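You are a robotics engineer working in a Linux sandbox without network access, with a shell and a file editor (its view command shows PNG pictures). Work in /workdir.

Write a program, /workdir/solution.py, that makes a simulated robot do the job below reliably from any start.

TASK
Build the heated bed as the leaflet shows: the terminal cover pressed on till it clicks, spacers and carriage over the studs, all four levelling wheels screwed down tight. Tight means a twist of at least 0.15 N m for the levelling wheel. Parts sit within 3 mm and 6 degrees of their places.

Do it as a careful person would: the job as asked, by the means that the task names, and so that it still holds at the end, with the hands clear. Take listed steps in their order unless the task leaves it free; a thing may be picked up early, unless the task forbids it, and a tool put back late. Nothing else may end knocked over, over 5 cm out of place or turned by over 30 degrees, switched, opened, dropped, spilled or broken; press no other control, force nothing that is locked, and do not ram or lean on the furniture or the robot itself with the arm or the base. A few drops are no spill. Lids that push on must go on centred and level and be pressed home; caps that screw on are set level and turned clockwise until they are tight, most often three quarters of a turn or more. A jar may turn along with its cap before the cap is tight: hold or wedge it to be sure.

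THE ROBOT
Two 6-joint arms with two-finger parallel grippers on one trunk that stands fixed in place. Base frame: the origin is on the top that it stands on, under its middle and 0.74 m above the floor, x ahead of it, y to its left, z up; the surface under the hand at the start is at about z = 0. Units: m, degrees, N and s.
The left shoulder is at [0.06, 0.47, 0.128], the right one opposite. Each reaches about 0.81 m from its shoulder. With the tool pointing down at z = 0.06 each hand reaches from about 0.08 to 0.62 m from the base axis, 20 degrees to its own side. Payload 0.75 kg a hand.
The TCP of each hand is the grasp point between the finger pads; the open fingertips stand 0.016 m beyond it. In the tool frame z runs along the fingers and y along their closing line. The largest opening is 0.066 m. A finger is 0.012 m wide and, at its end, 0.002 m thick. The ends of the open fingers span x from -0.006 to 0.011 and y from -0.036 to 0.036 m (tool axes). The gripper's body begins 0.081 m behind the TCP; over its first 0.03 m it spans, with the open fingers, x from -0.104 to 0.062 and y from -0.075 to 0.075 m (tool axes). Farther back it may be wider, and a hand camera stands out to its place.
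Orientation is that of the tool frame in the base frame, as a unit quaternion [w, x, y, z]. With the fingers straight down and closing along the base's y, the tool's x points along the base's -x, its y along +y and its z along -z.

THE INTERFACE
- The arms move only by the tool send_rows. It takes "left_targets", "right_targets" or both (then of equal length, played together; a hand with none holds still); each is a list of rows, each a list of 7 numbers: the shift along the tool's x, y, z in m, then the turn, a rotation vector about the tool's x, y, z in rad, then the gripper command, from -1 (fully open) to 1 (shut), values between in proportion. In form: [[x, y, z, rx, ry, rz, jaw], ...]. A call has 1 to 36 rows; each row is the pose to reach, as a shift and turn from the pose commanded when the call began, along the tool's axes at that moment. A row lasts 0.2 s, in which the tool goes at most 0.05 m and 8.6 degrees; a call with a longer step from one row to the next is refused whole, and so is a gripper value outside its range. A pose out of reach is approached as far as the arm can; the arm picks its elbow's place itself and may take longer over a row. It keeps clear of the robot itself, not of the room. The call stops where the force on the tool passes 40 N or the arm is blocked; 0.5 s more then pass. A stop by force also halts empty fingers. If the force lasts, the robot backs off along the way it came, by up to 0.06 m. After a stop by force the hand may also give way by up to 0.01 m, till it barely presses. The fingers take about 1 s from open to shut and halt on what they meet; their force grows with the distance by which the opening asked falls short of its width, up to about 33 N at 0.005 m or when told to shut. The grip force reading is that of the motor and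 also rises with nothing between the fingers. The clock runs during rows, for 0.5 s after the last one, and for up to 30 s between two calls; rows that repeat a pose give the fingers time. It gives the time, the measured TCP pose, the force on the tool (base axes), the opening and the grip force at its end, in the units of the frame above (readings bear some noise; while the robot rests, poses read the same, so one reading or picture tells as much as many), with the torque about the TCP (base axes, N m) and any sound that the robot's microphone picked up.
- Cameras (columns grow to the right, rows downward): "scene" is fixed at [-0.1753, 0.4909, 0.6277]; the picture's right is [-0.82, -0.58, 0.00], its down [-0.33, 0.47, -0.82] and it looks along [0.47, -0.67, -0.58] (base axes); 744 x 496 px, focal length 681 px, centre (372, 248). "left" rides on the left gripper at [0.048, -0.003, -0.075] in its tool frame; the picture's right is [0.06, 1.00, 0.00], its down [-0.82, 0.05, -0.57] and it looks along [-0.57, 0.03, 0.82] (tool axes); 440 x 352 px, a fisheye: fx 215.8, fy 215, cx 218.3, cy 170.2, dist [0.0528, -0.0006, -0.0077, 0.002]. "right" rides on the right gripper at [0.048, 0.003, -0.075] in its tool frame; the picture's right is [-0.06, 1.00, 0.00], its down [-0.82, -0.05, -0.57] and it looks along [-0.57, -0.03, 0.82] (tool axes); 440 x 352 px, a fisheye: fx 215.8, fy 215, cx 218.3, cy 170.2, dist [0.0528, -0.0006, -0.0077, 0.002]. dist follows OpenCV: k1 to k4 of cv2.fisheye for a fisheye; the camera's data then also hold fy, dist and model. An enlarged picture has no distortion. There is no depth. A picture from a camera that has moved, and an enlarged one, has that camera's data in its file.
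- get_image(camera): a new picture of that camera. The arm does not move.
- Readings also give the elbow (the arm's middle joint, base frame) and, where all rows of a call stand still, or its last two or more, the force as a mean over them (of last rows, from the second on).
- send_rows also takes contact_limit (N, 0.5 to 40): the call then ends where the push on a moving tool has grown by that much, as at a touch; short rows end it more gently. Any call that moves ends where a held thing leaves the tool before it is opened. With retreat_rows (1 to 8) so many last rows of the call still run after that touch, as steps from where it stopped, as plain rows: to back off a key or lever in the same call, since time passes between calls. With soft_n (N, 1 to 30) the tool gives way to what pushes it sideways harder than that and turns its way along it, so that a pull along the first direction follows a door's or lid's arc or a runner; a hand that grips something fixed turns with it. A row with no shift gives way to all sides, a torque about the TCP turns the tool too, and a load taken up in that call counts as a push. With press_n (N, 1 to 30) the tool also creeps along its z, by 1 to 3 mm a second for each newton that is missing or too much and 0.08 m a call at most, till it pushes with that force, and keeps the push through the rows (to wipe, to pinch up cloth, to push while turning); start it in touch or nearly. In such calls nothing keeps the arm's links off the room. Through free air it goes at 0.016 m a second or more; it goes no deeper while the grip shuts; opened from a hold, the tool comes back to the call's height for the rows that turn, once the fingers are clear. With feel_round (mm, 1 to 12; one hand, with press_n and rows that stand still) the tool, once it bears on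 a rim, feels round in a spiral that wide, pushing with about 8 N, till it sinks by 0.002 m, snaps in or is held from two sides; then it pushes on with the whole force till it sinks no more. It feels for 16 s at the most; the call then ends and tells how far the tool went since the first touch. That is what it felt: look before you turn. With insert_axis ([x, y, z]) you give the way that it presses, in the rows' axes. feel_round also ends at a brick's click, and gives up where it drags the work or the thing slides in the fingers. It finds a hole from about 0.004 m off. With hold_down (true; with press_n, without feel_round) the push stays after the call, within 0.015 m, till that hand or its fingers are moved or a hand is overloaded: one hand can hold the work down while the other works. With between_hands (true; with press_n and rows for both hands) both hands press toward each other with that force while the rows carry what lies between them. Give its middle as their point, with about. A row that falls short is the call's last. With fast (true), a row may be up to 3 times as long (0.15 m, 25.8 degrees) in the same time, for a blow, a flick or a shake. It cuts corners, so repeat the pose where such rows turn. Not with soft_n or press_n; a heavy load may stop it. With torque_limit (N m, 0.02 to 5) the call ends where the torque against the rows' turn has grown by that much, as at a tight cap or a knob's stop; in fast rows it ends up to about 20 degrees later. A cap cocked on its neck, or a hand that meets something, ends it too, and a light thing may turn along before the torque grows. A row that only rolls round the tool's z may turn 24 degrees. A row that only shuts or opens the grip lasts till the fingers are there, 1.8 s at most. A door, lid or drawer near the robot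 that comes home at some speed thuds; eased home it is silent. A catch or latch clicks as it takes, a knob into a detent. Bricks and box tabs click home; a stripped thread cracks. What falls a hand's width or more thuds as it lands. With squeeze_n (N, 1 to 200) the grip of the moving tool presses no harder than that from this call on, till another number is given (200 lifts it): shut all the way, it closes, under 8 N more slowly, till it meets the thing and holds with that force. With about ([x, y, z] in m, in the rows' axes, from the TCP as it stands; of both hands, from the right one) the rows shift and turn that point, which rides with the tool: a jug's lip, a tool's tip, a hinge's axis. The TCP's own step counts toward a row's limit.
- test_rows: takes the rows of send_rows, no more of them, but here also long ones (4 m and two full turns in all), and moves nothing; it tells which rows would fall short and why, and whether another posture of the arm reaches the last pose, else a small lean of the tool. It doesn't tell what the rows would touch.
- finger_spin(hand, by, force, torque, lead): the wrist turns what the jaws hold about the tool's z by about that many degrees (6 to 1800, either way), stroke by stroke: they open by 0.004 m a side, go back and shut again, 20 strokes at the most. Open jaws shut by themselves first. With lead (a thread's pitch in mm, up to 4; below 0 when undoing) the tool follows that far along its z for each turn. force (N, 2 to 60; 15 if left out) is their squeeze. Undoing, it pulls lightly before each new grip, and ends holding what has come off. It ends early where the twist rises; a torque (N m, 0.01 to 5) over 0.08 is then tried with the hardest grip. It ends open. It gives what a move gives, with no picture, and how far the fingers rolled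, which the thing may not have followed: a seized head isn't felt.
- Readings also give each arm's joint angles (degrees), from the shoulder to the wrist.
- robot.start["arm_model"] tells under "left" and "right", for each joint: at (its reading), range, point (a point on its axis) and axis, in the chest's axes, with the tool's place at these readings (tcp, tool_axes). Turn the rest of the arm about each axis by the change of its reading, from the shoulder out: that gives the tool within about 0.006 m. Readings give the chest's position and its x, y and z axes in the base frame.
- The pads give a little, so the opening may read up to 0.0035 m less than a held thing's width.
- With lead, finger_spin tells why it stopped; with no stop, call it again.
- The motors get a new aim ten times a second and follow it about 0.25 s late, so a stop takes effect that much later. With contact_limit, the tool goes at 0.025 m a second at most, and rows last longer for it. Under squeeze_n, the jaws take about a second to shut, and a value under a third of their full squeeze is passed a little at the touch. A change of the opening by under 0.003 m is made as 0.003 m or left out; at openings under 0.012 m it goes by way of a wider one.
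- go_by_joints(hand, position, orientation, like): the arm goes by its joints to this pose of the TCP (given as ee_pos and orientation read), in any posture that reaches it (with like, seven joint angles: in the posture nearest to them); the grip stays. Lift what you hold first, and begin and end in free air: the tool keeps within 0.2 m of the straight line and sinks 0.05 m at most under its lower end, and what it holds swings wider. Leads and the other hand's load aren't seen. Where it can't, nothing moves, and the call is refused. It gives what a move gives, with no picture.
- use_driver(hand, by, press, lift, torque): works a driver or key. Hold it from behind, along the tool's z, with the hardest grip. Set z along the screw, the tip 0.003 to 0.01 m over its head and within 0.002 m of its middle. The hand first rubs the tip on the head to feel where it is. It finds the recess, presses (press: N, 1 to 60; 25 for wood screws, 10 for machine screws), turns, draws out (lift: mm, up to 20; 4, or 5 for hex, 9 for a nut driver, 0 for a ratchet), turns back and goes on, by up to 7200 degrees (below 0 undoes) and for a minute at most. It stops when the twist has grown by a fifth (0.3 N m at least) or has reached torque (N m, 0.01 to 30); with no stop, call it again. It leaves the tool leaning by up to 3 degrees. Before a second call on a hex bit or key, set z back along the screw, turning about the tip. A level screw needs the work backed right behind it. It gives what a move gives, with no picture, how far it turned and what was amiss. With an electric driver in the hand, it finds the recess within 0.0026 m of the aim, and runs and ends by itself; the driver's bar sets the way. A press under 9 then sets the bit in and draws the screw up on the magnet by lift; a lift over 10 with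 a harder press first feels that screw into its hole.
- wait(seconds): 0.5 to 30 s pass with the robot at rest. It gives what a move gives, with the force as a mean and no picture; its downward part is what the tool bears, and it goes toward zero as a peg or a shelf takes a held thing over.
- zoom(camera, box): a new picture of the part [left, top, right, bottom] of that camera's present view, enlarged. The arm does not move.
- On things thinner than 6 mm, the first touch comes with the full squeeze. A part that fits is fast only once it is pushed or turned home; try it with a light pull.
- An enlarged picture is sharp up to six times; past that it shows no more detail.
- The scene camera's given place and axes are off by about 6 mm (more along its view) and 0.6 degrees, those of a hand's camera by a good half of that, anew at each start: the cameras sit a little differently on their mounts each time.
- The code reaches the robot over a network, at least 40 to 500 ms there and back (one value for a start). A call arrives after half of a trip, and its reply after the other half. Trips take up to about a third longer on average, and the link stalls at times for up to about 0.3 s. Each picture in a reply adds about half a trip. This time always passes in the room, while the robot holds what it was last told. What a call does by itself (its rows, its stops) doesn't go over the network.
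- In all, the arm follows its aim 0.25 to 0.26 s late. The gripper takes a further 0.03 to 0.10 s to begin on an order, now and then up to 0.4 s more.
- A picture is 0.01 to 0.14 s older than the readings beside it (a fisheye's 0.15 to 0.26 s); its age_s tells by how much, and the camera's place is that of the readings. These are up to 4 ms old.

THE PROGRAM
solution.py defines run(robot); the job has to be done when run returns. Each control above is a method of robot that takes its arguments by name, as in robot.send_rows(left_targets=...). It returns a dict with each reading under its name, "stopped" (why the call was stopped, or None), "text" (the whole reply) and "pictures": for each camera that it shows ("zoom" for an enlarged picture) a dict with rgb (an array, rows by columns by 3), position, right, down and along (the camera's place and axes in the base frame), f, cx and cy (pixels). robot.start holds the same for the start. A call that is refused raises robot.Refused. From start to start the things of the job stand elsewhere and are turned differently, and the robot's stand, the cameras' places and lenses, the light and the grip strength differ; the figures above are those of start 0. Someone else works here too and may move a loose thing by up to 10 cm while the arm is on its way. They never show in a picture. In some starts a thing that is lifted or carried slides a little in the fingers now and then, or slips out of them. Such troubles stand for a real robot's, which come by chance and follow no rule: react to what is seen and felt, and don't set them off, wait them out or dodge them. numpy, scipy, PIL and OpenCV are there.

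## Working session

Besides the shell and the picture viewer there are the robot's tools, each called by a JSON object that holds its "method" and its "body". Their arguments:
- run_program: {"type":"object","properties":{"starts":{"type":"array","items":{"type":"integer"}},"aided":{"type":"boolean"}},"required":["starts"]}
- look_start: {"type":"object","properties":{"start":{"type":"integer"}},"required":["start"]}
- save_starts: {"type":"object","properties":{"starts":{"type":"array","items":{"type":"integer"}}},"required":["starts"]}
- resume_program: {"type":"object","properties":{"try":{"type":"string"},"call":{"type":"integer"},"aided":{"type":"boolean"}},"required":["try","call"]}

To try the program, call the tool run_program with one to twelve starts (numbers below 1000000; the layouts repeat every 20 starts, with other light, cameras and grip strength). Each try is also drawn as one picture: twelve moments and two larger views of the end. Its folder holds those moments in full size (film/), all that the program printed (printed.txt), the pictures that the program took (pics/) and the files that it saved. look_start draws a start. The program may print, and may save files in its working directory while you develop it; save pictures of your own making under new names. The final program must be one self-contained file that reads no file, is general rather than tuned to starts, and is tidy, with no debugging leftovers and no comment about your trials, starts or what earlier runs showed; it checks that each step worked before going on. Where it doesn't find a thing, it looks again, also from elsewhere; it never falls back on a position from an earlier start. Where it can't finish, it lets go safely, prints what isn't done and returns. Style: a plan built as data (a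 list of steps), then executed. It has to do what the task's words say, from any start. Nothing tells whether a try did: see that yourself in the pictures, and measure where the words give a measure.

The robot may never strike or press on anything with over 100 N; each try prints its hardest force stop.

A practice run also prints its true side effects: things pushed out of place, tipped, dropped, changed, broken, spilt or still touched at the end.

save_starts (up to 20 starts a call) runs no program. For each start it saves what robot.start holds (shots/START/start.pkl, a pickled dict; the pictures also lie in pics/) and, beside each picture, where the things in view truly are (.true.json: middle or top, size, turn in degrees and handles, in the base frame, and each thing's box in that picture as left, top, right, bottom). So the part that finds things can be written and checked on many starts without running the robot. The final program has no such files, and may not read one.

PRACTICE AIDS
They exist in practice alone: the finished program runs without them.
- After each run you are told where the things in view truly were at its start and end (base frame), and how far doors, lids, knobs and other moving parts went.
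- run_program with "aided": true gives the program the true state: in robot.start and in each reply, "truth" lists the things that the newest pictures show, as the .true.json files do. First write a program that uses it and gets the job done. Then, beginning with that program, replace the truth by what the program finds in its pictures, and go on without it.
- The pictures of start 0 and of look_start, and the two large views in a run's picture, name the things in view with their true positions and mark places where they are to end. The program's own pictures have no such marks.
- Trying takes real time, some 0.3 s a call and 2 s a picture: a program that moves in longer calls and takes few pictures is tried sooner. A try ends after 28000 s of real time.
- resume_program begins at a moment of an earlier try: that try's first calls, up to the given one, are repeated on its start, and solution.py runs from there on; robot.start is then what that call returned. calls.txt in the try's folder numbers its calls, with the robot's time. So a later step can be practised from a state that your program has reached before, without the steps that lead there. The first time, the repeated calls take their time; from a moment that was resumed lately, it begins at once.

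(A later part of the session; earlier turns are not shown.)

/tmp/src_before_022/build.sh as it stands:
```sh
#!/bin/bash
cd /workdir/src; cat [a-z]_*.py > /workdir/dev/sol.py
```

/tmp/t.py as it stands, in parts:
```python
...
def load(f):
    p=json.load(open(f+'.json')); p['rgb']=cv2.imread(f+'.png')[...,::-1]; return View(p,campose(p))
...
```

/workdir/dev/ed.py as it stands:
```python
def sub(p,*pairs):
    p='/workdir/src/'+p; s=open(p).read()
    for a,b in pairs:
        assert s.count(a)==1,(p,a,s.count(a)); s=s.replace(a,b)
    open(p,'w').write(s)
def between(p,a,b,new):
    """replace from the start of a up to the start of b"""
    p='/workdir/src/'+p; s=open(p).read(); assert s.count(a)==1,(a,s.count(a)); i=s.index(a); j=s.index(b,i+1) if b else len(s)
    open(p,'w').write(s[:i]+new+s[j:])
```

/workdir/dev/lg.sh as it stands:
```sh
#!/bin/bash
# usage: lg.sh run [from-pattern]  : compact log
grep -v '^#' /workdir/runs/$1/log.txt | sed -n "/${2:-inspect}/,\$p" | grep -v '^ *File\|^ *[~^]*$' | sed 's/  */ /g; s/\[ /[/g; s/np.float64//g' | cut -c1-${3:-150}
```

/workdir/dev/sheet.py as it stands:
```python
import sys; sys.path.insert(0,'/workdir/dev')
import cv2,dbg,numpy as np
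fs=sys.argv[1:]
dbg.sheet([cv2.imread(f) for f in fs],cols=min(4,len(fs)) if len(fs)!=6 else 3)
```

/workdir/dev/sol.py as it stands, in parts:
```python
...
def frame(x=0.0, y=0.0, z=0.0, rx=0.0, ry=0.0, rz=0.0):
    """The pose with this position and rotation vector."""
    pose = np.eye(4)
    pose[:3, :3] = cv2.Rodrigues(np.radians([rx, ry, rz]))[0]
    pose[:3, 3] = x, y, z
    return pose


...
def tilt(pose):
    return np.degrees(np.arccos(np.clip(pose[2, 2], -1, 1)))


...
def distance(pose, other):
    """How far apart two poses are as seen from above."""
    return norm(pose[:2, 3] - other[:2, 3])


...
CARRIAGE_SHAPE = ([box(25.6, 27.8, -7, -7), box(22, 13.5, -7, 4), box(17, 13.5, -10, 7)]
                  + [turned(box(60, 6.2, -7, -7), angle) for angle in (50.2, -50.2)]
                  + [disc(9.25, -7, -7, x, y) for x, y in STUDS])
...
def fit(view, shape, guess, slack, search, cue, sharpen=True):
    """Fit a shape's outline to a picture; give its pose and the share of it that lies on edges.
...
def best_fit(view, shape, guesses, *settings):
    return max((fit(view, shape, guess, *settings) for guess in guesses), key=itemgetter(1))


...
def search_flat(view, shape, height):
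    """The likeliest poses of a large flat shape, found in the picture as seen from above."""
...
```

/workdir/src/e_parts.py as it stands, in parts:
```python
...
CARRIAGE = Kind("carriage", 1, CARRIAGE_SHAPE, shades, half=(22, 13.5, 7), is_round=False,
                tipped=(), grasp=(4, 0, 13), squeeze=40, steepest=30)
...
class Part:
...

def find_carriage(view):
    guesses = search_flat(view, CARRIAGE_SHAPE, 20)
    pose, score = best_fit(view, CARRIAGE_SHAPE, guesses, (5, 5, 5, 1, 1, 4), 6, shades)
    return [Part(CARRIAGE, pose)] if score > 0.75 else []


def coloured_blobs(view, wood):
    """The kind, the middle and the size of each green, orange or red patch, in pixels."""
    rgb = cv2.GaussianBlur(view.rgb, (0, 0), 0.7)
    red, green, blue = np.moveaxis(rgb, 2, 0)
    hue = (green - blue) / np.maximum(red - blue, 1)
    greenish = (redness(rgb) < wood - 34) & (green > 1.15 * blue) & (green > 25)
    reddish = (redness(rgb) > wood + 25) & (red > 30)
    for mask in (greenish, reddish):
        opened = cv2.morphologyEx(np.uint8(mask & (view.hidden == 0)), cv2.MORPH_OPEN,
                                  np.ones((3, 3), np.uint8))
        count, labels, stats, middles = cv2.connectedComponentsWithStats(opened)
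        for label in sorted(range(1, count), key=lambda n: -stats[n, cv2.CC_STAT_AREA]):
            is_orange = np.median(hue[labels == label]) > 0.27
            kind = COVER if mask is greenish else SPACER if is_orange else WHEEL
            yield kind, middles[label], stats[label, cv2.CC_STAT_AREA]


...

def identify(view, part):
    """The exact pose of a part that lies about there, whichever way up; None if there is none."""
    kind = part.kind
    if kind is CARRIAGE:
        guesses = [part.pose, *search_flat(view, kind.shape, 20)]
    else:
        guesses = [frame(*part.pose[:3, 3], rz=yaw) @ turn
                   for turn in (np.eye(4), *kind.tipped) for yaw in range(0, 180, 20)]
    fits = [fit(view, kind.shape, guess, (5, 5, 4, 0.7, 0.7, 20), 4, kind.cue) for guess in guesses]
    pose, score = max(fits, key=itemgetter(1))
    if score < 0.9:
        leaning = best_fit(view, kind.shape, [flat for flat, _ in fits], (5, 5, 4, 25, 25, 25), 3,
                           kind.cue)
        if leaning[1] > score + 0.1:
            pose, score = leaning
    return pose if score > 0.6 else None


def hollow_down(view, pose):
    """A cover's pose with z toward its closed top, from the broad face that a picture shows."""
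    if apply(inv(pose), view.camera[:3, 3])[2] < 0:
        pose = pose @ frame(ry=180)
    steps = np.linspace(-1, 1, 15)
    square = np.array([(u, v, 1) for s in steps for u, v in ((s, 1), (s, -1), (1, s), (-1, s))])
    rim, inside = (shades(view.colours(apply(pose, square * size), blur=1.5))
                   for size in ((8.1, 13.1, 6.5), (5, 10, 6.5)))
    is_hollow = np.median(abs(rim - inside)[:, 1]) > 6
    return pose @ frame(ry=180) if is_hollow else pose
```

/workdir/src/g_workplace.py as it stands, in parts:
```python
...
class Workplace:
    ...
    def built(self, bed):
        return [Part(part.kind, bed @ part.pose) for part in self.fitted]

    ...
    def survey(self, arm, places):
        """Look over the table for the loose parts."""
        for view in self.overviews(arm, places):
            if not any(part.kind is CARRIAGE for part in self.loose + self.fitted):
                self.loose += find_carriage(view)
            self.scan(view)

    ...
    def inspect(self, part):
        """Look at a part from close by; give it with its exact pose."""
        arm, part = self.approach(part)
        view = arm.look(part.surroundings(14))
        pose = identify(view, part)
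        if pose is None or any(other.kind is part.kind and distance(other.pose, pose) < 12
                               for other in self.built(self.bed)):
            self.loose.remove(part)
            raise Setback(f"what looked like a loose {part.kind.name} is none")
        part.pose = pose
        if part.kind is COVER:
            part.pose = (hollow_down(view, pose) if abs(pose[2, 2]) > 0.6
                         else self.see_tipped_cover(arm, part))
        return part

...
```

{"method": "run_program", "body": {"starts": [24,27,30,32], "aided": true}}

```text
start 24: the program ran to its end; ended at 2852 s after 1494 calls; force stops 0; side effects: none; picture: runs/026_start24/film.png
truly, at the start (base frame, m): silicone spacer middle [0.246, 0.176, 0.019], turned -25.0 degrees; silicone spacer middle [0.231, 0.111, 0.019], turned 37.0 degrees; silicone spacer middle [0.27, -0.214, 0.019], turned 151.0 degrees; silicone spacer middle [0.285, -0.175, 0.019], turned 158.0 degrees; bed carriage middle [0.361, 0.119, 0.019], turned -99.0 degrees; terminal cover middle [0.253, -0.08, 0.017], turned 12.0 degrees; levelling wheel middle [0.375, -0.184, 0.016], turned 105.0 degrees; levelling wheel middle [0.46, 0.017, 0.016], turned -105.0 degrees; levelling wheel middle [0.459, -0.164, 0.016], turned -157.0 degrees; levelling wheel middle [0.431, -0.279, 0.016], turned -126.0 degrees; heated bed middle [0.35, -0.06, 0.027], turned -90.0 degrees; bed kit board middle [0.35, -0.06, 0.008], turned -90.0 degrees; folded teal t-shirt middle [0.322, -0.5, 0.052], turned -90.0 degrees; folded teal t-shirt middle [0.333, -0.501, 0.031], turned -89.0 degrees; heated bed leaflet middle [0.644, -0.001, 0.133], turned -84.0 degrees; folded teal t-shirt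 middle [0.324, -0.498, 0.01], turned -91.0 degrees
truly, at the end (base frame, m): silicone spacer middle [0.393, -0.11, 0.023], turned -116.0 degrees; silicone spacer middle [0.312, -0.013, 0.023], turned -62.0 degrees; silicone spacer middle [0.393, -0.013, 0.023], turned 148.0 degrees; silicone spacer middle [0.313, -0.109, 0.023], turned -32.0 degrees; bed carriage middle [0.353, -0.062, 0.04], turned -90.0 degrees; terminal cover middle [0.399, -0.061, 0.02], turned -90.0 degrees; levelling wheel middle [0.312, -0.109, 0.04], turned -141.0 degrees; levelling wheel middle [0.392, -0.109, 0.04], turned 33.0 degrees; levelling wheel middle [0.313, -0.013, 0.04], turned -147.0 degrees; levelling wheel middle [0.393, -0.013, 0.04], turned 145.0 degrees; teal t-shirt middle [0.365, 0.423, 0.039], its own corners (two of the hem, then the upper outer ends) [[0.361, 0.343, 0.006], [0.342, 0.419, 0.005], [0.464, 0.44, 0.005], [0.292, 0.363, 0.007]], the middle of its top edge [0.418, 0.514, 0.005], 17% lying open; folded teal t-shirt middle [0.322, -0.5, 0.052], turned -90.0 degrees; washing tub middle [0.375, 0.415, 0.03], turned 0.0 degrees; folded teal t-shirt middle [0.333, -0.501, 0.031], turned -89.0 degrees; folded teal t-shirt middle [0.324, -0.498, 0.01], turned -91.0 degrees; heated bed middle [0.353, -0.061, 0.027], turned -90.0 degrees
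INJECTED DROP at [399. -59. 100.]
press the terminal cover on: slipped
INJECTED DROP at [ 299. -156.  101.]
put a spacer over stud 2: slipped
put a spacer over stud 4: the spacer has been moved
INJECTED DROP at [364. -49.  95.]
put a spacer over stud 4: slipped
INJECTED DROP at [359.  17. 103.]
put the carriage over the studs: slipped
put the carriage over the studs: what looked like a loose carriage is none
put the carriage over the studs: what looked like a loose carriage is none
put the carriage over the studs: what looked like a loose carriage is none
put the carriage over the studs: what looked like a loose carriage is none
put the carriage over the studs: what looked like a loose carriage is none
put the carriage over the studs: what looked like a loose carriage is none
put the carriage over the studs: the carriage has been moved
INJECTED DROP at [ 315. -115.  100.]
screw a wheel down on stud 2: slipped
The bed is built.

start 27: the program ran to its end; ended at 2009 s after 1214 calls; force stops 0; side effects: none; picture: runs/026_start27/film.png
truly, at the start (base frame, m): silicone spacer middle [0.232, 0.204, 0.019], turned 5.0 degrees; silicone spacer middle [0.252, 0.015, 0.019], turned 159.0 degrees; silicone spacer middle [0.269, -0.021, 0.019], turned 68.0 degrees; silicone spacer middle [0.194, 0.025, 0.009], turned 97.0 degrees; bed carriage middle [0.376, 0.094, 0.019], turned 60.0 degrees; terminal cover middle [0.261, -0.23, 0.017], turned 124.0 degrees; levelling wheel middle [0.473, -0.184, 0.016], turned 99.0 degrees; levelling wheel middle [0.323, -0.264, 0.016], turned -159.0 degrees; levelling wheel middle [0.463, -0.098, 0.016], turned -115.0 degrees; levelling wheel middle [0.394, -0.239, 0.016], turned -95.0 degrees; heated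 bed middle [0.35, -0.06, 0.027], turned -90.0 degrees; bed kit board middle [0.35, -0.06, 0.008], turned -90.0 degrees; teal t-shirt middle [0.365, 0.423, 0.039], its own corners (two of the hem, then the upper outer ends) [[0.361, 0.343, 0.006], [0.342, 0.419, 0.005], [0.464, 0.44, 0.005], [0.292, 0.363, 0.007]], the middle of its top edge [0.418, 0.514, 0.005], 17% lying open; washing tub middle [0.375, 0.415, 0.03], turned 0.0 degrees; heated bed leaflet middle [0.632, -0.023, 0.133], turned -96.0 degrees; folded teal t-shirt middle [0.322, -0.5, 0.052], turned -90.0 degrees
truly, at the end (base frame, m): silicone spacer middle [0.393, -0.108, 0.023], turned 140.0 degrees; silicone spacer middle [0.313, -0.012, 0.023], turned 178.0 degrees; silicone spacer middle [0.313, -0.107, 0.023], turned 14.0 degrees; bed carriage middle [0.353, -0.06, 0.04], turned -90.0 degrees; terminal cover middle [0.399, -0.06, 0.02], turned 90.0 degrees; levelling wheel middle [0.313, -0.012, 0.04], turned 108.0 degrees; levelling wheel middle [0.393, -0.012, 0.04], turned 140.0 degrees; levelling wheel middle [0.393, -0.108, 0.04], turned 103.0 degrees; levelling wheel middle [0.313, -0.108, 0.04], turned 46.0 degrees; teal t-shirt middle [0.365, 0.423, 0.039], its own corners (two of the hem, then the upper outer ends) [[0.361, 0.343, 0.006], [0.342, 0.419, 0.005], [0.464, 0.44, 0.005], [0.292, 0.363, 0.007]], the middle of its top edge [0.418, 0.514, 0.005], 17% lying open; folded teal t-shirt middle [0.322, -0.5, 0.052], turned -90.0 degrees; folded teal t-shirt middle [0.333, -0.501, 0.031], turned -89.0 degrees; washing tub middle [0.375, 0.415, 0.03], turned 0.0 degrees; folded teal t-shirt middle [0.324, -0.498, 0.01], turned -91.0 degrees; heated bed middle [0.353, -0.06, 0.027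], turned -90.0 degrees; bed kit board middle [0.352, -0.059, 0.008], turned -90.0 degrees
INJECTED DROP at [ 285. -194.  103.]
press the terminal cover on: slipped
press the terminal cover on: the terminal cover has been moved
INJECTED DROP at [303. -93.  98.]
put a spacer over stud 2: slipped
INJECTED DROP at [377. -93. 104.]
put a spacer over stud 4: slipped
INJECTED DROP at [358.  15. 101.]
put the carriage over the studs: slipped
INJECTED DROP at [ 388. -217.   94.]
screw a wheel down on stud 2: slipped
The bed is built.

start 30: the program ran to its end; ended at 979 s after 503 calls; force stops 0; side effects: none; picture: runs/026_start30/film.png
truly, at the start (base frame, m): silicone spacer middle [0.314, 0.192, 0.019], turned 171.0 degrees; silicone spacer middle [0.21, 0.108, 0.009], turned 159.0 degrees; silicone spacer middle [0.217, -0.063, 0.009], turned 128.0 degrees; silicone spacer middle [0.274, 0.082, 0.019], turned 12.0 degrees; bed carriage middle [0.367, 0.101, 0.019], turned -9.0 degrees; terminal cover middle [0.24, -0.218, 0.017], turned -11.0 degrees; levelling wheel middle [0.337, -0.171, 0.016], turned -16.0 degrees; levelling wheel middle [0.318, -0.28, 0.016], turned -67.0 degrees; levelling wheel middle [0.415, -0.2, 0.016], turned -44.0 degrees; levelling wheel middle [0.454, -0.113, 0.016], turned 132.0 degrees; heated bed middle [0.35, -0.06, 0.027], turned -90.0 degrees; bed kit board middle [0.35, -0.06, 0.008], turned -90.0 degrees; heated bed leaflet middle [0.603, -0.128, 0.133], turned -92.0 degrees; teal t-shirt middle [0.365, 0.423, 0.039], its own corners (two of the hem, then the upper outer ends) [[0.361, 0.343, 0.006], [0.342, 0.419, 0.005], [0.464, 0.44, 0.005], [0.292, 0.363, 0.007]], the middle of its top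 edge [0.418, 0.514, 0.005], 17% lying open; washing tub middle [0.375, 0.415, 0.03], turned 0.0 degrees; folded teal t-shirt middle [0.322, -0.5, 0.052], turned -90.0 degrees
truly, at the end (base frame, m): silicone spacer middle [0.392, -0.106, 0.023], turned 96.0 degrees; silicone spacer middle [0.311, -0.011, 0.023], turned -53.0 degrees; silicone spacer middle [0.391, -0.01, 0.023], turned 128.0 degrees; silicone spacer middle [0.312, -0.107, 0.023], turned 119.0 degrees; bed carriage middle [0.355, -0.047, 0.046], turned -85.0 degrees; terminal cover middle [0.397, -0.059, 0.02], turned -90.0 degrees; levelling wheel middle [0.337, -0.171, 0.016], turned -16.0 degrees; levelling wheel middle [0.318, -0.28, 0.016], turned -67.0 degrees; levelling wheel middle [0.415, -0.2, 0.016], turned -44.0 degrees; levelling wheel middle [0.454, -0.113, 0.016], turned 132.0 degrees; teal t-shirt middle [0.365, 0.423, 0.039], its own corners (two of the hem, then the upper outer ends) [[0.361, 0.343, 0.006], [0.342, 0.419, 0.005], [0.464, 0.44, 0.005], [0.292, 0.363, 0.007]], the middle of its top edge [0.418, 0.514, 0.005], 17% lying open; folded teal t-shirt middle [0.322, -0.5, 0.052], turned -90.0 degrees; washing tub middle [0.375, 0.415, 0.03], turned 0.0 degrees; folded teal t-shirt middle [0.333, -0.501, 0.031], turned -89.0 degrees; folded teal t-shirt middle [0.324, -0.498, 0.01], turned -91.0 degrees; heated bed middle [0.351, -0.059, 0.027], turned -90.0 degrees
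INJECTED DROP at [ 344. -108.  102.]
press the terminal cover on: slipped
INJECTED DROP at [297. -30. 102.]
put a spacer over stud 2: slipped
INJECTED DROP at [337. -90. 102.]
put a spacer over stud 4: slipped
INJECTED DROP at [354. -43. 101.]
put the carriage over the studs: slipped
put the carriage over the studs: what looked like a loose carriage is none
put the carriage over the studs: what looked like a loose carriage is none
put the carriage over the studs: what looked like a loose carriage is none
put the carriage over the studs: what looked like a loose carriage is none
put the carriage over the studs: what looked like a loose carriage is none
put the carriage over the studs: what looked like a loose carriage is none
put the carriage over the studs: what looked like a loose carriage is none
put the carriage over the studs: what looked like a loose carriage is none
put the carriage over the studs: what looked like a loose carriage is none
Not done: put the carriage over the studs
Not done: screw a wheel down on stud 1
Not done: screw a wheel down on stud 2
Not done: screw a wheel down on stud 3
Not done: screw a wheel down on stud 4

start 32: the program ran to its end; ended at 2018 s after 843 calls; force stops 0; side effects: none; picture: runs/026_start32/film.png
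truly, at the start (base frame, m): silicone spacer middle [0.284, 0.22, 0.009], turned 20.0 degrees; silicone spacer middle [0.265, 0.093, 0.019], turned 1.0 degrees; silicone spacer middle [0.208, -0.003, 0.009], turned 113.0 degrees; silicone spacer middle [0.297, 0.102, 0.019], turned -147.0 degrees; bed carriage middle [0.405, 0.141, 0.019], turned -67.0 degrees; terminal cover middle [0.259, -0.238, 0.017], turned 97.0 degrees; levelling wheel middle [0.308, -0.254, 0.016], turned 71.0 degrees; levelling wheel middle [0.453, -0.169, 0.016], turned -112.0 degrees; levelling wheel middle [0.473, -0.257, 0.016], turned 87.0 degrees; levelling wheel middle [0.403, -0.28, 0.016], turned -21.0 degrees; heated bed middle [0.35, -0.06, 0.027], turned -90.0 degrees; bed kit board middle [0.35, -0.06, 0.008], turned -90.0 degrees; heated bed leaflet middle [0.647, -0.006, 0.133], turned -92.0 degrees; teal t-shirt middle [0.365, 0.423, 0.039], its own corners (two of the hem, then the upper outer ends) [[0.361, 0.343, 0.006], [0.342, 0.419, 0.005], [0.464, 0.44, 0.005], [0.292, 0.363, 0.007]], the middle of its top edge [0.418, 0.514, 0.005], 17% lying open; washing tub middle [0.375, 0.415, 0.03], turned 0.0 degrees; folded teal t-shirt middle [0.322, -0.5, 0.052], turned -90.0 degrees
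truly, at the end (base frame, m): silicone spacer middle [0.392, -0.107, 0.023], turned -44.0 degrees; silicone spacer middle [0.312, -0.108, 0.023], turned 179.0 degrees; silicone spacer middle [0.391, -0.012, 0.023], turned 160.0 degrees; silicone spacer middle [0.311, -0.013, 0.023], turned 50.0 degrees; bed carriage middle [0.35, -0.057, 0.052], turned -89.0 degrees; terminal cover middle [0.397, -0.059, 0.02], turned 90.0 degrees; levelling wheel middle [0.308, -0.254, 0.016], turned 71.0 degrees; levelling wheel middle [0.453, -0.169, 0.016], turned -112.0 degrees; levelling wheel middle [0.473, -0.257, 0.016], turned 87.0 degrees; levelling wheel middle [0.403, -0.28, 0.016], turned -21.0 degrees; teal t-shirt middle [0.365, 0.423, 0.039], its own corners (two of the hem, then the upper outer ends) [[0.361, 0.343, 0.006], [0.342, 0.419, 0.005], [0.464, 0.44, 0.005], [0.292, 0.363, 0.007]], the middle of its top edge [0.418, 0.514, 0.005], 17% lying open; folded teal t-shirt middle [0.322, -0.5, 0.052], turned -90.0 degrees; washing tub middle [0.375, 0.415, 0.03], turned 0.0 degrees; folded teal t-shirt middle [0.333, -0.501, 0.031], turned -89.0 degrees; folded teal t-shirt middle [0.324, -0.498, 0.01], turned -91.0 degrees; heated bed middle [0.351, -0.06, 0.027], turned -90.0 degrees
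INJECTED DROP at [ 285. -224.  100.]
press the terminal cover on: slipped
INJECTED DROP at [281.  53.  90.]
put a spacer over stud 2: slipped
INJECTED DROP at [344. -97. 102.]
put a spacer over stud 4: slipped
INJECTED DROP at [358. -57. 102.]
put the carriage over the studs: slipped
put the carriage over the studs: no loose carriage is to be seen
put the carriage over the studs: no loose carriage is to be seen
put the carriage over the studs: no loose carriage is to be seen
put the carriage over the studs: no loose carriage is to be seen
put the carriage over the studs: no loose carriage is to be seen
put the carriage over the studs: no loose carriage is to be seen
put the carriage over the studs: no loose carriage is to be seen
put the carriage over the studs: no loose carriage is to be seen
put the carriage over the studs: no loose carriage is to be seen
Not done: put the carriage over the studs
Not done: screw a wheel down on stud 1
Not done: screw a wheel down on stud 2
Not done: screw a wheel down on stud 3
Not done: screw a wheel down on stud 4
```

```bash
cd /workdir; for r in 30 32 24; do echo == $r; dev/lg.sh 026_start$r "put the carriage" 130 | sed -n '/INJECTED/,$p' | head -24; done; ls runs/026_start30/fits | grep carriage | tail -22 | head -8 | tr '\n' ' '; ls runs/026_start32/fits | grep carriage | head -14| tr '\n' ' '
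```

```text
== 30
** SAY INJECTED DROP at [354. -43. 101.]
** SAY put the carriage over the studs: slipped
> let_go
 fit#385 carriage n=3 score=0.58 [355.5 -36.9 22.3] d [-2.5 -2.9 2.3 -0. 0. 0. ] tilt 0.0
 fit#387 carriage n=3 score=0.89 [370.3 -41.5 20.1] d [-1.7 0.5 0.1 -0. 0.1 1.3] tilt 0.1
 = survey ('wh', 318, -275) ('ca', 370, -42) ('wh', 336, -169) ('wh', 414, -198) ('wh', 452, -111)
 = survey ('wh', 318, -275) ('ca', 370, -42) ('wh', 336, -169) ('wh', 414, -198) ('wh', 452, -106)
> inspect carriage
 fit#396 carriage n=8 score=0.46 [359.4 -39.4 25.8] d [-0.7 -0.5 2.6 -5.8 -0.2 -0.8] tilt 5.8
** SAY put the carriage over the studs: what looked like a loose carriage is none
 fit#398 mat n=12 score=0.98 [352.3 -55. 9.9] d [-1.7 -1. -3.1 -0.8 0.2 3.8] tilt 0.8
 fit#400 carriage n=3 score=0.56 [355.4 -38.7 21.1] d [-0.6 -0.7 1.1 -0.1 0. -2.5] tilt 0.1
 fit#402 carriage n=3 score=0.85 [369.1 -42.1 22.2] d [1.1 -0.1 2.2 0. 0. -2.6] tilt 0.1
 = survey ('wh', 318, -276) ('ca', 369, -42) ('wh', 336, -169) ('wh', 414, -198) ('wh', 453, -111)
 = survey ('wh', 318, -276) ('ca', 369, -42) ('wh', 336, -169) ('wh', 414, -198) ('wh', 452, -106)
> inspect carriage
 fit#411 carriage n=8 score=0.51 [357.6 -39.4 25.4] d [-2.4 -0.6 2.5 -4.3 -7.4 -0.3] tilt 8.5
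** SAY put the carriage over the studs: what looked like a loose carriage is none
 fit#413 carriage n=3 score=0.61 [355.5 -38. 21.5] d [-0.5 0. 1.5 -0.1 -0. -2.4] tilt 0.1
 fit#415 carriage n=3 score=0.87 [369.6 -42.9 21.5] d [1.6 -0.9 1.5 0.1 0.2 -2.8] tilt 0.3
 = survey ('wh', 318, -275) ('ca', 370, -43) ('wh', 336, -169) ('wh', 414, -199) ('wh', 453, -112)
 = survey ('wh', 318, -275) ('ca', 370, -43) ('wh', 336, -169) ('wh', 414, -199) ('wh', 452, -106)
> inspect carriage
 fit#424 carriage n=8 score=0.45 [353.3 -38.9 22.5] d [-1.3 0. 2.7 -4. -2.5 -0.8] tilt 4.9
== 32
** SAY INJECTED DROP at [358. -57. 102.]
** SAY put the carriage over the studs: slipped
> let_go
 fit#419 carriage n=3 score=0.56 [359.4 -55.8 20.5] d [-2.6 -1.8 0.5 -0. 0.1 -2.5] tilt 0.1
 fit#421 carriage n=3 score=0.55 [381.2 -59.5 22.9] d [1.2 -1.5 2.9 -0. -0.3 -2.1] tilt 0.3
 = survey ('wh', 315, -257) ('wh', 409, -284) ('wh', 460, -174) ('wh', 479, -253)
 fit#424 carriage n=3 score=0.53 [362.7 -79.9 19.5] d [2.7 -1.9 -0.5 0.3 0.1 -0.8] tilt 0.3
 fit#426 carriage n=3 score=0.27 [93.3 331.4 19.8] d [-0.7 -0.6 -0.2 0.1 -0.1 1.1] tilt 0.2
 = survey ('wh', 315, -257) ('wh', 409, -284) ('wh', 460, -174) ('wh', 479, -253)
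 fit#429 carriage n=3 score=0.32 [538. -129.8 19.8] d [-0. -1.8 -0.2 0. 0. 0.7] tilt 0.1
 fit#432 carriage n=3 score=0.59 [370.8 -58.8 18.4] d [0.8 1.2 -1.6 0.1 0.1 -0.1] tilt 0.2
 fit#434 carriage n=3 score=0.54 [376.3 -40.6 21.3] d [-1.7 1.4 1.3 0.2 0.2 0.4] tilt 0.3
 = survey ('wh', 411, -284) ('wh', 479, -262) ('wh', 458, -175) ('wh', 312, -259)
 fit#437 carriage n=3 score=0.32 [401.2 311. 19.5] d [-0.8 -1. -0.5 -0. 0. 1.3] tilt 0.0
 fit#440 carriage n=3 score=0.54 [366.3 -56. 19.5] d [-1.7 2. -0.5 0.2 -0.1 0.9] tilt 0.2
 fit#442 carriage n=3 score=0.68 [375.4 -96.5 19.5] d [-0.6 1.5 -0.5 0.1 -0.3 -1.4] tilt 0.4
 = survey ('wh', 411, -284) ('wh', 479, -262) ('wh', 312, -259) ('wh', 455, -174)
 fit#446 carriage n=3 score=0.52 [356. -68.7 20.5] d [-0. -2.7 0.5 -0. -0. -2.6] tilt 0.0
 fit#449 carriage n=3 score=0.33 [469.5 -222.5 18.8] d [-0.5 -0.5 -1.2 0.1 0. 0. ] tilt 0.1
 fit#452 carriage n=3 score=0.24 [95.6 -339.5 21. ] d [-2.4 0.5 1. 0.1 0.1 1.4] tilt 0.1
 = survey ('wh', 409, -285) ('wh', 315, -258) ('wh', 458, -175) ('wh', 477, -263)
 fit#456 carriage n=3 score=0.55 [351.9 -58.7 19.1] d [-2.1 -0.7 -0.9 -0. -0.1 -0.4] tilt 0.1
 fit#459 carriage n=3 score=0.50 [380.8 -81.3 21.7] d [0.8 0.7 1.7 0. -0.2 -3. ] tilt 0.2
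 fit#462 carriage n=3 score=0.47 [316.9 312.5 20.5] d [2.9 0.5 0.5 -0. 0.1 2.7] tilt 0.1
== 24
** SAY INJECTED DROP at [359. 17. 103.]
** SAY put the carriage over the studs: slipped
> let_go
 fit#446 carriage n=3 score=0.57 [363.5 21.2 20. ] d [-0.5 3.2 0. -0.2 0. -0.7] tilt 0.2
 fit#448 carriage n=3 score=0.32 [83.8 -330.8 20.5] d [-0.2 1.2 0.5 -0.2 -0.2 -2.5] tilt 0.2
 = survey ('wh', 460, -165) ('wh', 432, -280) ('wh', 456, 18) ('wh', 377, -185)
 fit#451 carriage n=3 score=0.65 [361.4 10.1 21.9] d [1.4 0.1 1.9 -0. -0.1 -2.2] tilt 0.1
 fit#453 carriage n=3 score=0.44 [414.5 37.3 19.2] d [-1.5 -0.7 -0.8 -0.2 -0. 1. ] tilt 0.2
 = survey ('wh', 460, -165) ('wh', 432, -280) ('wh', 456, 18) ('wh', 377, -185)
 fit#456 carriage n=3 score=0.53 [280.8 -42. 21.2] d [0.8 2. 1.2 -0. 0.1 -2. ] tilt 0.1
 fit#459 carriage n=3 score=0.79 [362.4 17.6 23.7] d [-1.6 -0.4 3.7 -0. -0.3 -1.8] tilt 0.3
 = survey ('wh', 434, -280) ('ca', 362, 18) ('wh', 462, 16) ('wh', 459, -165) ('wh', 378, -186)
 = survey ('wh', 434, -280) ('ca', 362, 18) ('wh', 378, -186) ('wh', 458, -163) ('wh', 459, 13)
> inspect carriage
 fit#473 carriage n=8 score=0.59 [358.6 17. 21.5] d [-0.1 -0.2 -1. 1.5 -0.4 -0. ] tilt 1.6
** SAY put the carriage over the studs: what looked like a loose carriage is none
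 fit#476 mat n=12 score=0.86 [355.1 -59.3 9.8] d [-2.9 -1.3 -3.2 -0.2 -0. -4.4] tilt 0.2
 fit#478 mat n=12 score=0.93 [354.3 -58.5 2.9] d [-1.7 -0.5 -10.1 -2.8 0.4 -0.3] tilt 2.9
 fit#480 carriage n=3 score=0.56 [364.3 17.5 19.6] d [0.3 -0.5 -0.4 0. 0.3 -0.7] tilt 0.3
 fit#482 carriage n=3 score=0.44 [307.5 -112.2 18.9] d [-0.5 -2.2 -1.1 0.1 0. -1.2] tilt 0.1
 = survey ('wh', 460, 15) ('wh', 460, -164) ('wh', 431, -279) ('wh', 377, -185)
 fit#485 carriage n=3 score=0.62 [361.8 9.6 21.5] d [-0.2 1.6 1.5 0. -0. 1.8] tilt 0.0
 fit#487 carriage n=3 score=0.58 [273.2 -64.9 18.3] d [-0.8 -4.9 -1.7 0.1 0.4 0.9] tilt 0.4
 = survey ('wh', 460, 15) ('wh', 460, -164) ('wh', 431, -279) ('wh', 377, -185)
0411_carriage.png 0413_carriage.png 0415_carriage.png 0424_carriage.png 0426_carriage.png 0428_carriage.png 0437_carriage.png 0439_carriage.png 0055_carriage.png 0084_carriage.png 0200_carriage.png 0325_carriage.png 0398_carriage.png 0401_carriage.png 0408_carriage.png 0419_carriage.png 0421_carriage.png 0424_carriage.png 0426_carriage.png 0429_carriage.png 0432_carriage.png 0434_carriage.png 
```

```bash
cd /workdir && python3 dev/sheet.py runs/026_start30/fits/0396_carriage.png runs/026_start30/fits/0387_carriage.png runs/026_start32/fits/0432_carriage.png runs/026_start24/fits/0473_carriage.png; cat dev/dbg.py | head -30
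```

```text
import numpy as np, cv2, pickle, sys
sys.path.insert(0,'/workdir/dev')
import sol
from sol import *
np.set_printoptions(precision=2,suppress=True,linewidth=200)
def campose(p): return from_axes(np.array(p['position'])*1e3,[p['right'],p['down'],p['along']])
def toolpose(r,h):
    T=frame(*np.array(r[h+'_ee_pos'])*1e3); T[:3,:3]=Rotation.from_quat(r[h+'_orientation'],scalar_first=True).as_matrix(); return T
def draw(view,items,text='',gain=1.0):
    im=np.clip(view.rgb*gain,0,255).astype(np.uint8)[...,::-1].copy()
    e=cv2.Canny(view.hidden,50,100)>0; im[e]=(im[e]*.5+np.array([127,0,127])).astype(np.uint8)
    for shape,pose,col in items:
        try:
            for u in view.outline(shape,pose)[1]:
                x,y=int(round(u[0])),int(round(u[1]))
                if 0<=x<im.shape[1] and 0<=y<im.shape[0]: im[y,x]=col
        except Exception: pass
    cv2.putText(im,text,(3,14),0,.45,(0,0,0),3); cv2.putText(im,text,(3,14),0,.45,(255,255,255),1)
    return im
def sheet(ims,cols=4,path='/tmp/a.png',size=440):
    out=[]
    for im in ims:
        t=np.zeros((440,440,3),np.uint8); t[:im.shape[0],:im.shape[1]]=im[:440,:440]; out.append(t if size==440 else cv2.resize(t,(size,size),interpolation=cv2.INTER_AREA))
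    while len(out)%cols: out.append(out[0]*0)
    cv2.imwrite(path,np.vstack([np.hstack(out[i:i+cols]) for i in range(0,len(out),cols)]))
```

View /tmp/a.png

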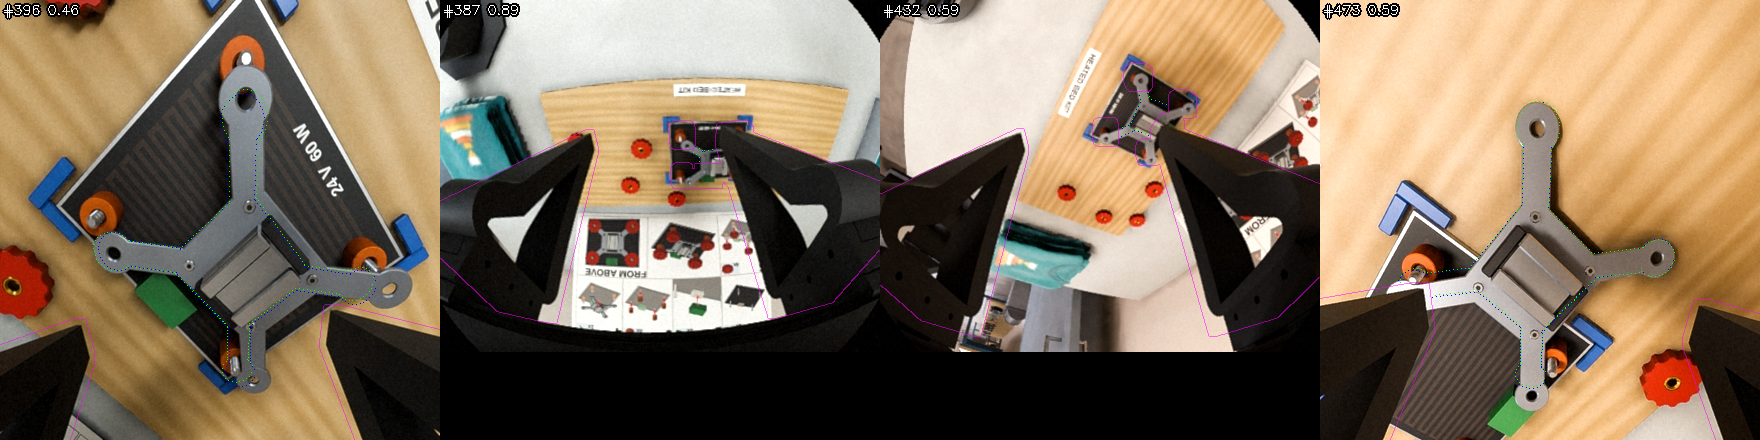

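```bash
cd /workdir && cat > /tmp/t_car.py <<'E'
import sys,glob,pickle,time; sys.path.insert(0,'/workdir/dev')
from dbg import *
def new(view):
    fits=[]
    for height in (20,35,50):
        guesses=search_flat(view,CARRIAGE_SHAPE,height)
        pose,score=best_fit(view,CARRIAGE_SHAPE,guesses,(5,5,5,1,1,4),6,shades)
        if score<0.85:
            for search in (10,5):
                p2,s2=best_fit(view,CARRIAGE_SHAPE,guesses+[pose],(10,10,12,15,15,6),search,shades)
                if s2>score+0.05: pose,score=p2,s2
        fits.append((pose,score))
    return fits
for run,lo,hi in (('026_start30',380,440),('026_start32',415,465),('026_start24',440,500),('024_start34',339,350)):
    for f in sorted(glob.glob(f'runs/{run}/fits/*_carriage.png')):
        n=int(f.split('/')[-1][:4])
        if not lo<=n<=hi: continue
        v,res=pickle.load(open(f'runs/{run}/fits/{n:04d}.pkl','rb')); v.rgb=v.rgb.astype(np.float32)
        t=time.time(); r=new(v)
        print(run[-7:],n,'zoom' if v.lens is None else 'full',' | '.join(f'{s:.2f} {p[:3,3].round()} t{tilt(p):.0f}' for p,s in r),f'{time.time()-t:.1f}s')
E
python3 /tmp/t_car.py
```

```text
start30 385 full 0.75 [360. -35.  27.] t11 | 0.94 [355. -44.  51.] t12 | 0.90 [355. -44.  53.] t0 2.2s
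start30 387 full 0.54 [527. -60.  15.] t10 | 0.36 [ 537. -169.   34.] t0 | 0.41 [ 525. -167.   50.] t3 2.4s
start30 396 zoom 0.55 [357. -40.  30.] t7 | 0.90 [354. -43.  48.] t6 | 0.89 [354. -43.  48.] t7 3.2s
start30 400 full 0.82 [359. -42.  40.] t8 | 1.00 [355. -44.  52.] t10 | 0.88 [354. -44.  52.] t0 2.1s
start30 402 full 0.61 [529. -67.  14.] t10 | 0.45 [ 536. -169.   35.] t0 | 0.43 [ 524. -168.   51.] t5 2.3s
start30 411 zoom 0.55 [357. -40.  28.] t7 | 0.88 [354. -43.  48.] t6 | 0.88 [354. -43.  48.] t6 3.4s
start30 413 full 0.79 [359. -41.  35.] t12 | 0.97 [355. -44.  52.] t9 | 0.97 [354. -44.  52.] t0 1.9s
start30 415 full 0.48 [527. -62.  16.] t0 | 0.46 [ 538. -173.   36.] t11 | 0.37 [ 523. -168.   52.] t3 2.2s
start30 424 zoom 0.54 [357. -40.  28.] t9 | 0.90 [354. -43.  48.] t6 | 0.90 [354. -43.  48.] t6 2.9s
start30 426 full 0.86 [359. -41.  34.] t14 | 0.97 [354. -44.  52.] t6 | 0.91 [354. -44.  53.] t0 1.7s
start30 428 full 0.45 [ 506. -110.   20.] t7 | 0.49 [ 535. -174.   39.] t8 | 0.32 [ 523. -167.   52.] t0 2.3s
start30 437 zoom 0.55 [357. -40.  29.] t7 | 0.90 [354. -43.  48.] t6 | 0.90 [354. -43.  48.] t6 2.4s
start30 439 full 0.97 [355. -43.  47.] t8 | 1.00 [355. -45.  56.] t10 | 0.89 [355. -44.  53.] t0 2.3s
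start32 419 full 1.00 [359. -59.  37.] t15 | 1.00 [358. -61.  52.] t5 | 0.97 [358. -61.  55.] t0 1.9s
start32 421 full 0.51 [ 322. -114.   17.] t3 | 0.36 [  94. -321.   31.] t18 | 0.23 [ 148. -335.   49.] t0 2.0s
start32 424 full 0.91 [356. -75.  30.] t8 | 0.91 [356. -71.  35.] t9 | 0.89 [355. -61.  55.] t1 1.8s
start32 426 full 0.34 [ 95. 325.  20.] t19 | 0.21 [146. 339.  35.] t0 | 0.23 [147. 328.  50.] t0 2.1s
start32 429 full 0.32 [ 538. -130.   20.] t0 | 0.38 [ 531. -136.   31.] t2 | 0.38 [  88. -105.   50.] t6 2.6s
start32 432 full 0.59 [372. -67.  18.] t0 | 1.00 [358. -61.  49.] t10 | 1.00 [355. -60.  58.] t1 2.1s
start32 434 full 0.00 [380. -48.  20.] t0 | 0.00 [370. -56.  35.] t0 | 0.00 [360. -66.  50.] t0 1.9s
start32 437 full 0.32 [401. 311.  19.] t0 | 0.31 [397. 306.  37.] t0 | 0.36 [393. 305.  49.] t0 3.1s
start32 440 full 0.56 [370. -65.  19.] t0 | 1.00 [354. -61.  53.] t4 | 0.97 [354. -61.  55.] t0 1.8s
start32 442 full 0.43 [329. -32.  20.] t0 | 0.66 [321. -18.  33.] t10 | 0.52 [300.   1.  48.] t14 1.8s
start32 446 full 1.00 [356. -60.  62.] t8 | 0.95 [356. -60.  59.] t6 | 0.95 [356. -60.  55.] t0 1.7s
start32 449 full 0.41 [ 468. -223.   18.] t4 | 0.25 [164. 338.  36.] t6 | 0.19 [174. 316.  47.] t0 1.9s
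start32 452 full 0.24 [  96. -340.   21.] t0 | 0.38 [ 524. -130.   32.] t0 | 0.59 [533. -69.  50.] t0 1.8s
start32 456 full 0.16 [96. 18. 21.] t0 | 0.26 [171. 333.  34.] t0 | 0.33 [182. 316.  50.] t0 1.9s
start32 459 full 0.55 [ 358. -277.   19.] t19 | 0.64 [ 408. -334.   33.] t7 | 0.64 [ 392. -305.   51.] t6 2.1s
start32 462 full 0.47 [317. 312.  20.] t0 | 0.51 [317. 311.  29.] t6 | 0.41 [315. 307.  50.] t0 2.2s
start24 446 full 0.87 [360.  21.  29.] t12 | 0.86 [360.  20.  32.] t12 | 0.84 [360.  18.  35.] t13 2.0s
start24 448 full 0.32 [  84. -331.   21.] t0 | 0.24 [ 140. -341.   35.] t0 | 0.25 [ 145. -330.   50.] t0 2.0s
start24 451 full 0.64 [362.  15.  21.] t0 | 0.65 [360.  19.  33.] t0 | 0.69 [358.  21.  38.] t10 2.3s
start24 453 full 0.52 [416.  36.  18.] t9 | 0.31 [535.   3.  34.] t0 | 0.26 [148. 333.  52.] t0 2.1s
start24 456 full 0.20 [537. -97.  23.] t7 | 0.33 [ 535. -140.   35.] t7 | 0.29 [ 527. -145.   49.] t0 2.1s
start24 459 full 0.90 [363.  17.  22.] t0 | 0.86 [360.  17.  31.] t0 | 0.93 [358.  19.  36.] t13 1.7s
start24 473 zoom 0.96 [359.  20.  35.] t14 | 0.97 [359.  20.  35.] t14 | 0.97 [359.  20.  35.] t14 2.2s
start24 480 full 0.89 [360.  22.  29.] t11 | 0.91 [360.  19.  36.] t13 | 0.85 [360.  17.  40.] t13 1.9s
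start24 482 full 0.35 [  88. -329.   16.] t17 | 0.22 [ 142. -342.   35.] t0 | 0.26 [ 146. -332.   50.] t0 2.5s
start24 485 full 0.67 [362.  15.  20.] t0 | 0.71 [358.  20.  35.] t13 | 0.69 [358.  21.  36.] t13 2.1s
start24 487 full 0.53 [416.  36.  18.] t10 | 0.30 [535.   1.  34.] t0 | 0.23 [148. 333.  51.] t0 2.0s
start24 490 full 0.86 [359.  22.  28.] t11 | 0.88 [359.  18.  36.] t13 | 0.84 [359.  16.  41.] t13 2.1s
start24 492 full 0.36 [  86. -328.   16.] t17 | 0.23 [ 143. -340.   37.] t0 | 0.23 [ 149. -333.   49.] t0 2.6s
start24 495 full 0.66 [362.  15.  20.] t0 | 0.67 [360.  19.  33.] t0 | 0.70 [358.  21.  37.] t11 2.1s
start24 497 full 0.33 [ 91. 332.  16.] t17 | 0.32 [534.   5.  34.] t0 | 0.24 [147. 332.  51.] t0 2.4s
start24 500 full 0.22 [539. -91.  21.] t0 | 0.31 [ 533. -140.   34.] t10 | 0.38 [539.  66.  51.] t0 1.8s
start34 339 full 0.46 [276. 202.  17.] t5 | 0.33 [ 537. -174.   35.] t0 | 0.37 [ 527. -169.   51.] t0 2.3s
start34 341 full 0.96 [143.  38.  18.] t0 | 0.95 [142.  37.  20.] t2 | 0.73 [145.  27.  38.] t11 2.4s
start34 349 zoom 0.95 [127.  39.  10.] t1 | 0.93 [127.  39.  10.] t2 | 0.93 [127.  39.  10.] t2 2.1s
```

```bash
cd /workdir && PYTHONPATH=dev python3 - <<'E'
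from ed import *
between('e_parts.py','def find_carriage','def coloured_blobs','''def fit_carriage(view):
    """The carriage's likeliest pose and its score: on the table, or else high up or aslant."""
    best = None, 0.0
    for height in (20, 35, 50):
        guesses = search_flat(view, CARRIAGE_SHAPE, height)
        flat = best_fit(view, CARRIAGE_SHAPE, guesses, (5, 5, 5, 1, 1, 4), 6, shades)
        pose, score = best_fit(view, CARRIAGE_SHAPE, guesses, (10, 10, 12, 15, 15, 6), 10, shades)
        best = max(best, flat, (pose, score - 0.05), key=itemgetter(1))
        if best[1] > 0.85:
            break
    return best


''')
between('e_parts.py','def identify(','def hollow_down','''def fit_loose(view, part):
    """The pose and the score of a small part that lies about there, whichever way up."""
    kind = part.kind
    fits = [fit(view, kind.shape, frame(*part.pose[:3, 3], rz=yaw) @ turn,
                (5, 5, 4, 0.7, 0.7, 20), 4, kind.cue)
            for turn in (np.eye(4), *kind.tipped) for yaw in range(0, 180, 20)]
    flat = max(fits, key=itemgetter(1))
    if flat[1] > 0.9:
        return flat
    leaning = best_fit(view, kind.shape, [pose for pose, _ in fits], (5, 5, 4, 25, 25, 25), 3,
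                       kind.cue)
    return leaning if leaning[1] > flat[1] + 0.1 else flat


''')
sub('g_workplace.py',
('''                self.loose += find_carriage(view)
''','''                pose, score = fit_carriage(view)
                self.loose += [Part(CARRIAGE, pose)] if score > 0.75 else []
'''),
('''        pose = identify(view, part)
        if pose is None or any(other.kind is part.kind and distance(other.pose, pose) < 12
                               for other in self.built(self.bed)):
''','''        pose, score = fit_carriage(view) if part.kind is CARRIAGE else fit_loose(view, part)
        if score < 0.6 or any(other.kind is part.kind and distance(other.pose, pose) < 12
                              for other in self.built(self.bed)):
'''))
E
./build.sh; cat > /tmp/t_car2.py <<'E'
import sys,glob,pickle,time; sys.path.insert(0,'/workdir/dev')
from dbg import *
for run in sorted(glob.glob('runs/02[246]_*')):
    out=[]
    for f in sorted(glob.glob(f'{run}/fits/*_carriage.png'))[:7]:
        n=int(f.split('/')[-1][:4])
        v,res=pickle.load(open(f'{run}/fits/{n:04d}.pkl','rb')); v.rgb=v.rgb.astype(np.float32)
        if len(res)<3 or res[0][1]!='carriage' or abs(res[0][2][2,3])>30 or tilt(res[0][2])>90: continue
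        (p0,s0)=max((r[0] for r in res),key=lambda r:r[1]); p,s=fit_carriage(v)
        out.append(f"{n}{'z' if v.lens is None else 'f'} {s0:.2f}>{s:.2f} d{norm(p[:3,3]-p0[:3,3]):.1f} t{tilt(p):.0f}")
    print(run[-11:],' | '.join(out))
E
python3 /tmp/t_car2.py
```

```text
022_start11 55f 0.97>0.97 d0.0 t0 | 255z 1.00>1.00 d0.0 t0
/022_start2 55f 0.92>0.92 d0.0 t0 | 235z 1.00>1.00 d0.0 t0
/022_start5 54f 0.92>0.92 d0.0 t0 | 255z 0.99>0.99 d0.1 t0
/022_start9 54f 0.94>0.94 d0.0 t0 | 260z 1.00>1.00 d0.0 t0
024_start28 54f 0.94>0.94 d0.0 t0 | 266z 1.00>1.00 d0.0 t0 | 272z 0.90>0.89 d0.1 t0
024_start33 54f 0.96>0.96 d0.0 t0 | 267z 1.00>1.00 d0.0 t0
024_start34 54f 0.80>0.80 d0.0 t0 | 268z 0.99>0.99 d0.1 t1
024_start35 54f 0.89>0.89 d0.0 t0 | 238z 0.98>0.98 d0.0 t0
024_start36 53f 0.97>0.97 d0.0 t0 | 245z 1.00>1.00 d0.1 t0
024_start39 55f 0.87>0.87 d0.0 t0 | 306z 0.99>0.99 d0.0 t0
026_start24 55f 0.95>0.95 d0.0 t0 | 83f 0.97>0.97 d0.0 t0 | 236f 0.98>0.98 d0.0 t0 | 372f 0.91>0.91 d0.0 t0 | 426z 1.00>1.00 d0.1 t0
026_start27 55f 0.91>0.91 d0.0 t0 | 83f 0.95>0.95 d0.0 t0 | 197f 0.90>0.90 d0.0 t0 | 345f 0.92>0.92 d0.0 t0 | 413z 0.99>0.99 d0.0 t0
026_start30 53f 0.93>0.93 d0.0 t0 | 81f 0.94>0.94 d0.0 t0 | 195f 0.93>0.93 d0.0 t0 | 315f 0.95>0.95 d0.0 t0 | 366z 1.00>1.00 d0.0 t0
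026_start32 55f 0.92>0.92 d0.0 t0 | 84f 0.93>0.93 d0.0 t0 | 200f 0.93>0.93 d0.0 t0 | 325f 0.93>0.93 d0.0 t0 | 398z 0.98>0.98 d0.1 t0
```

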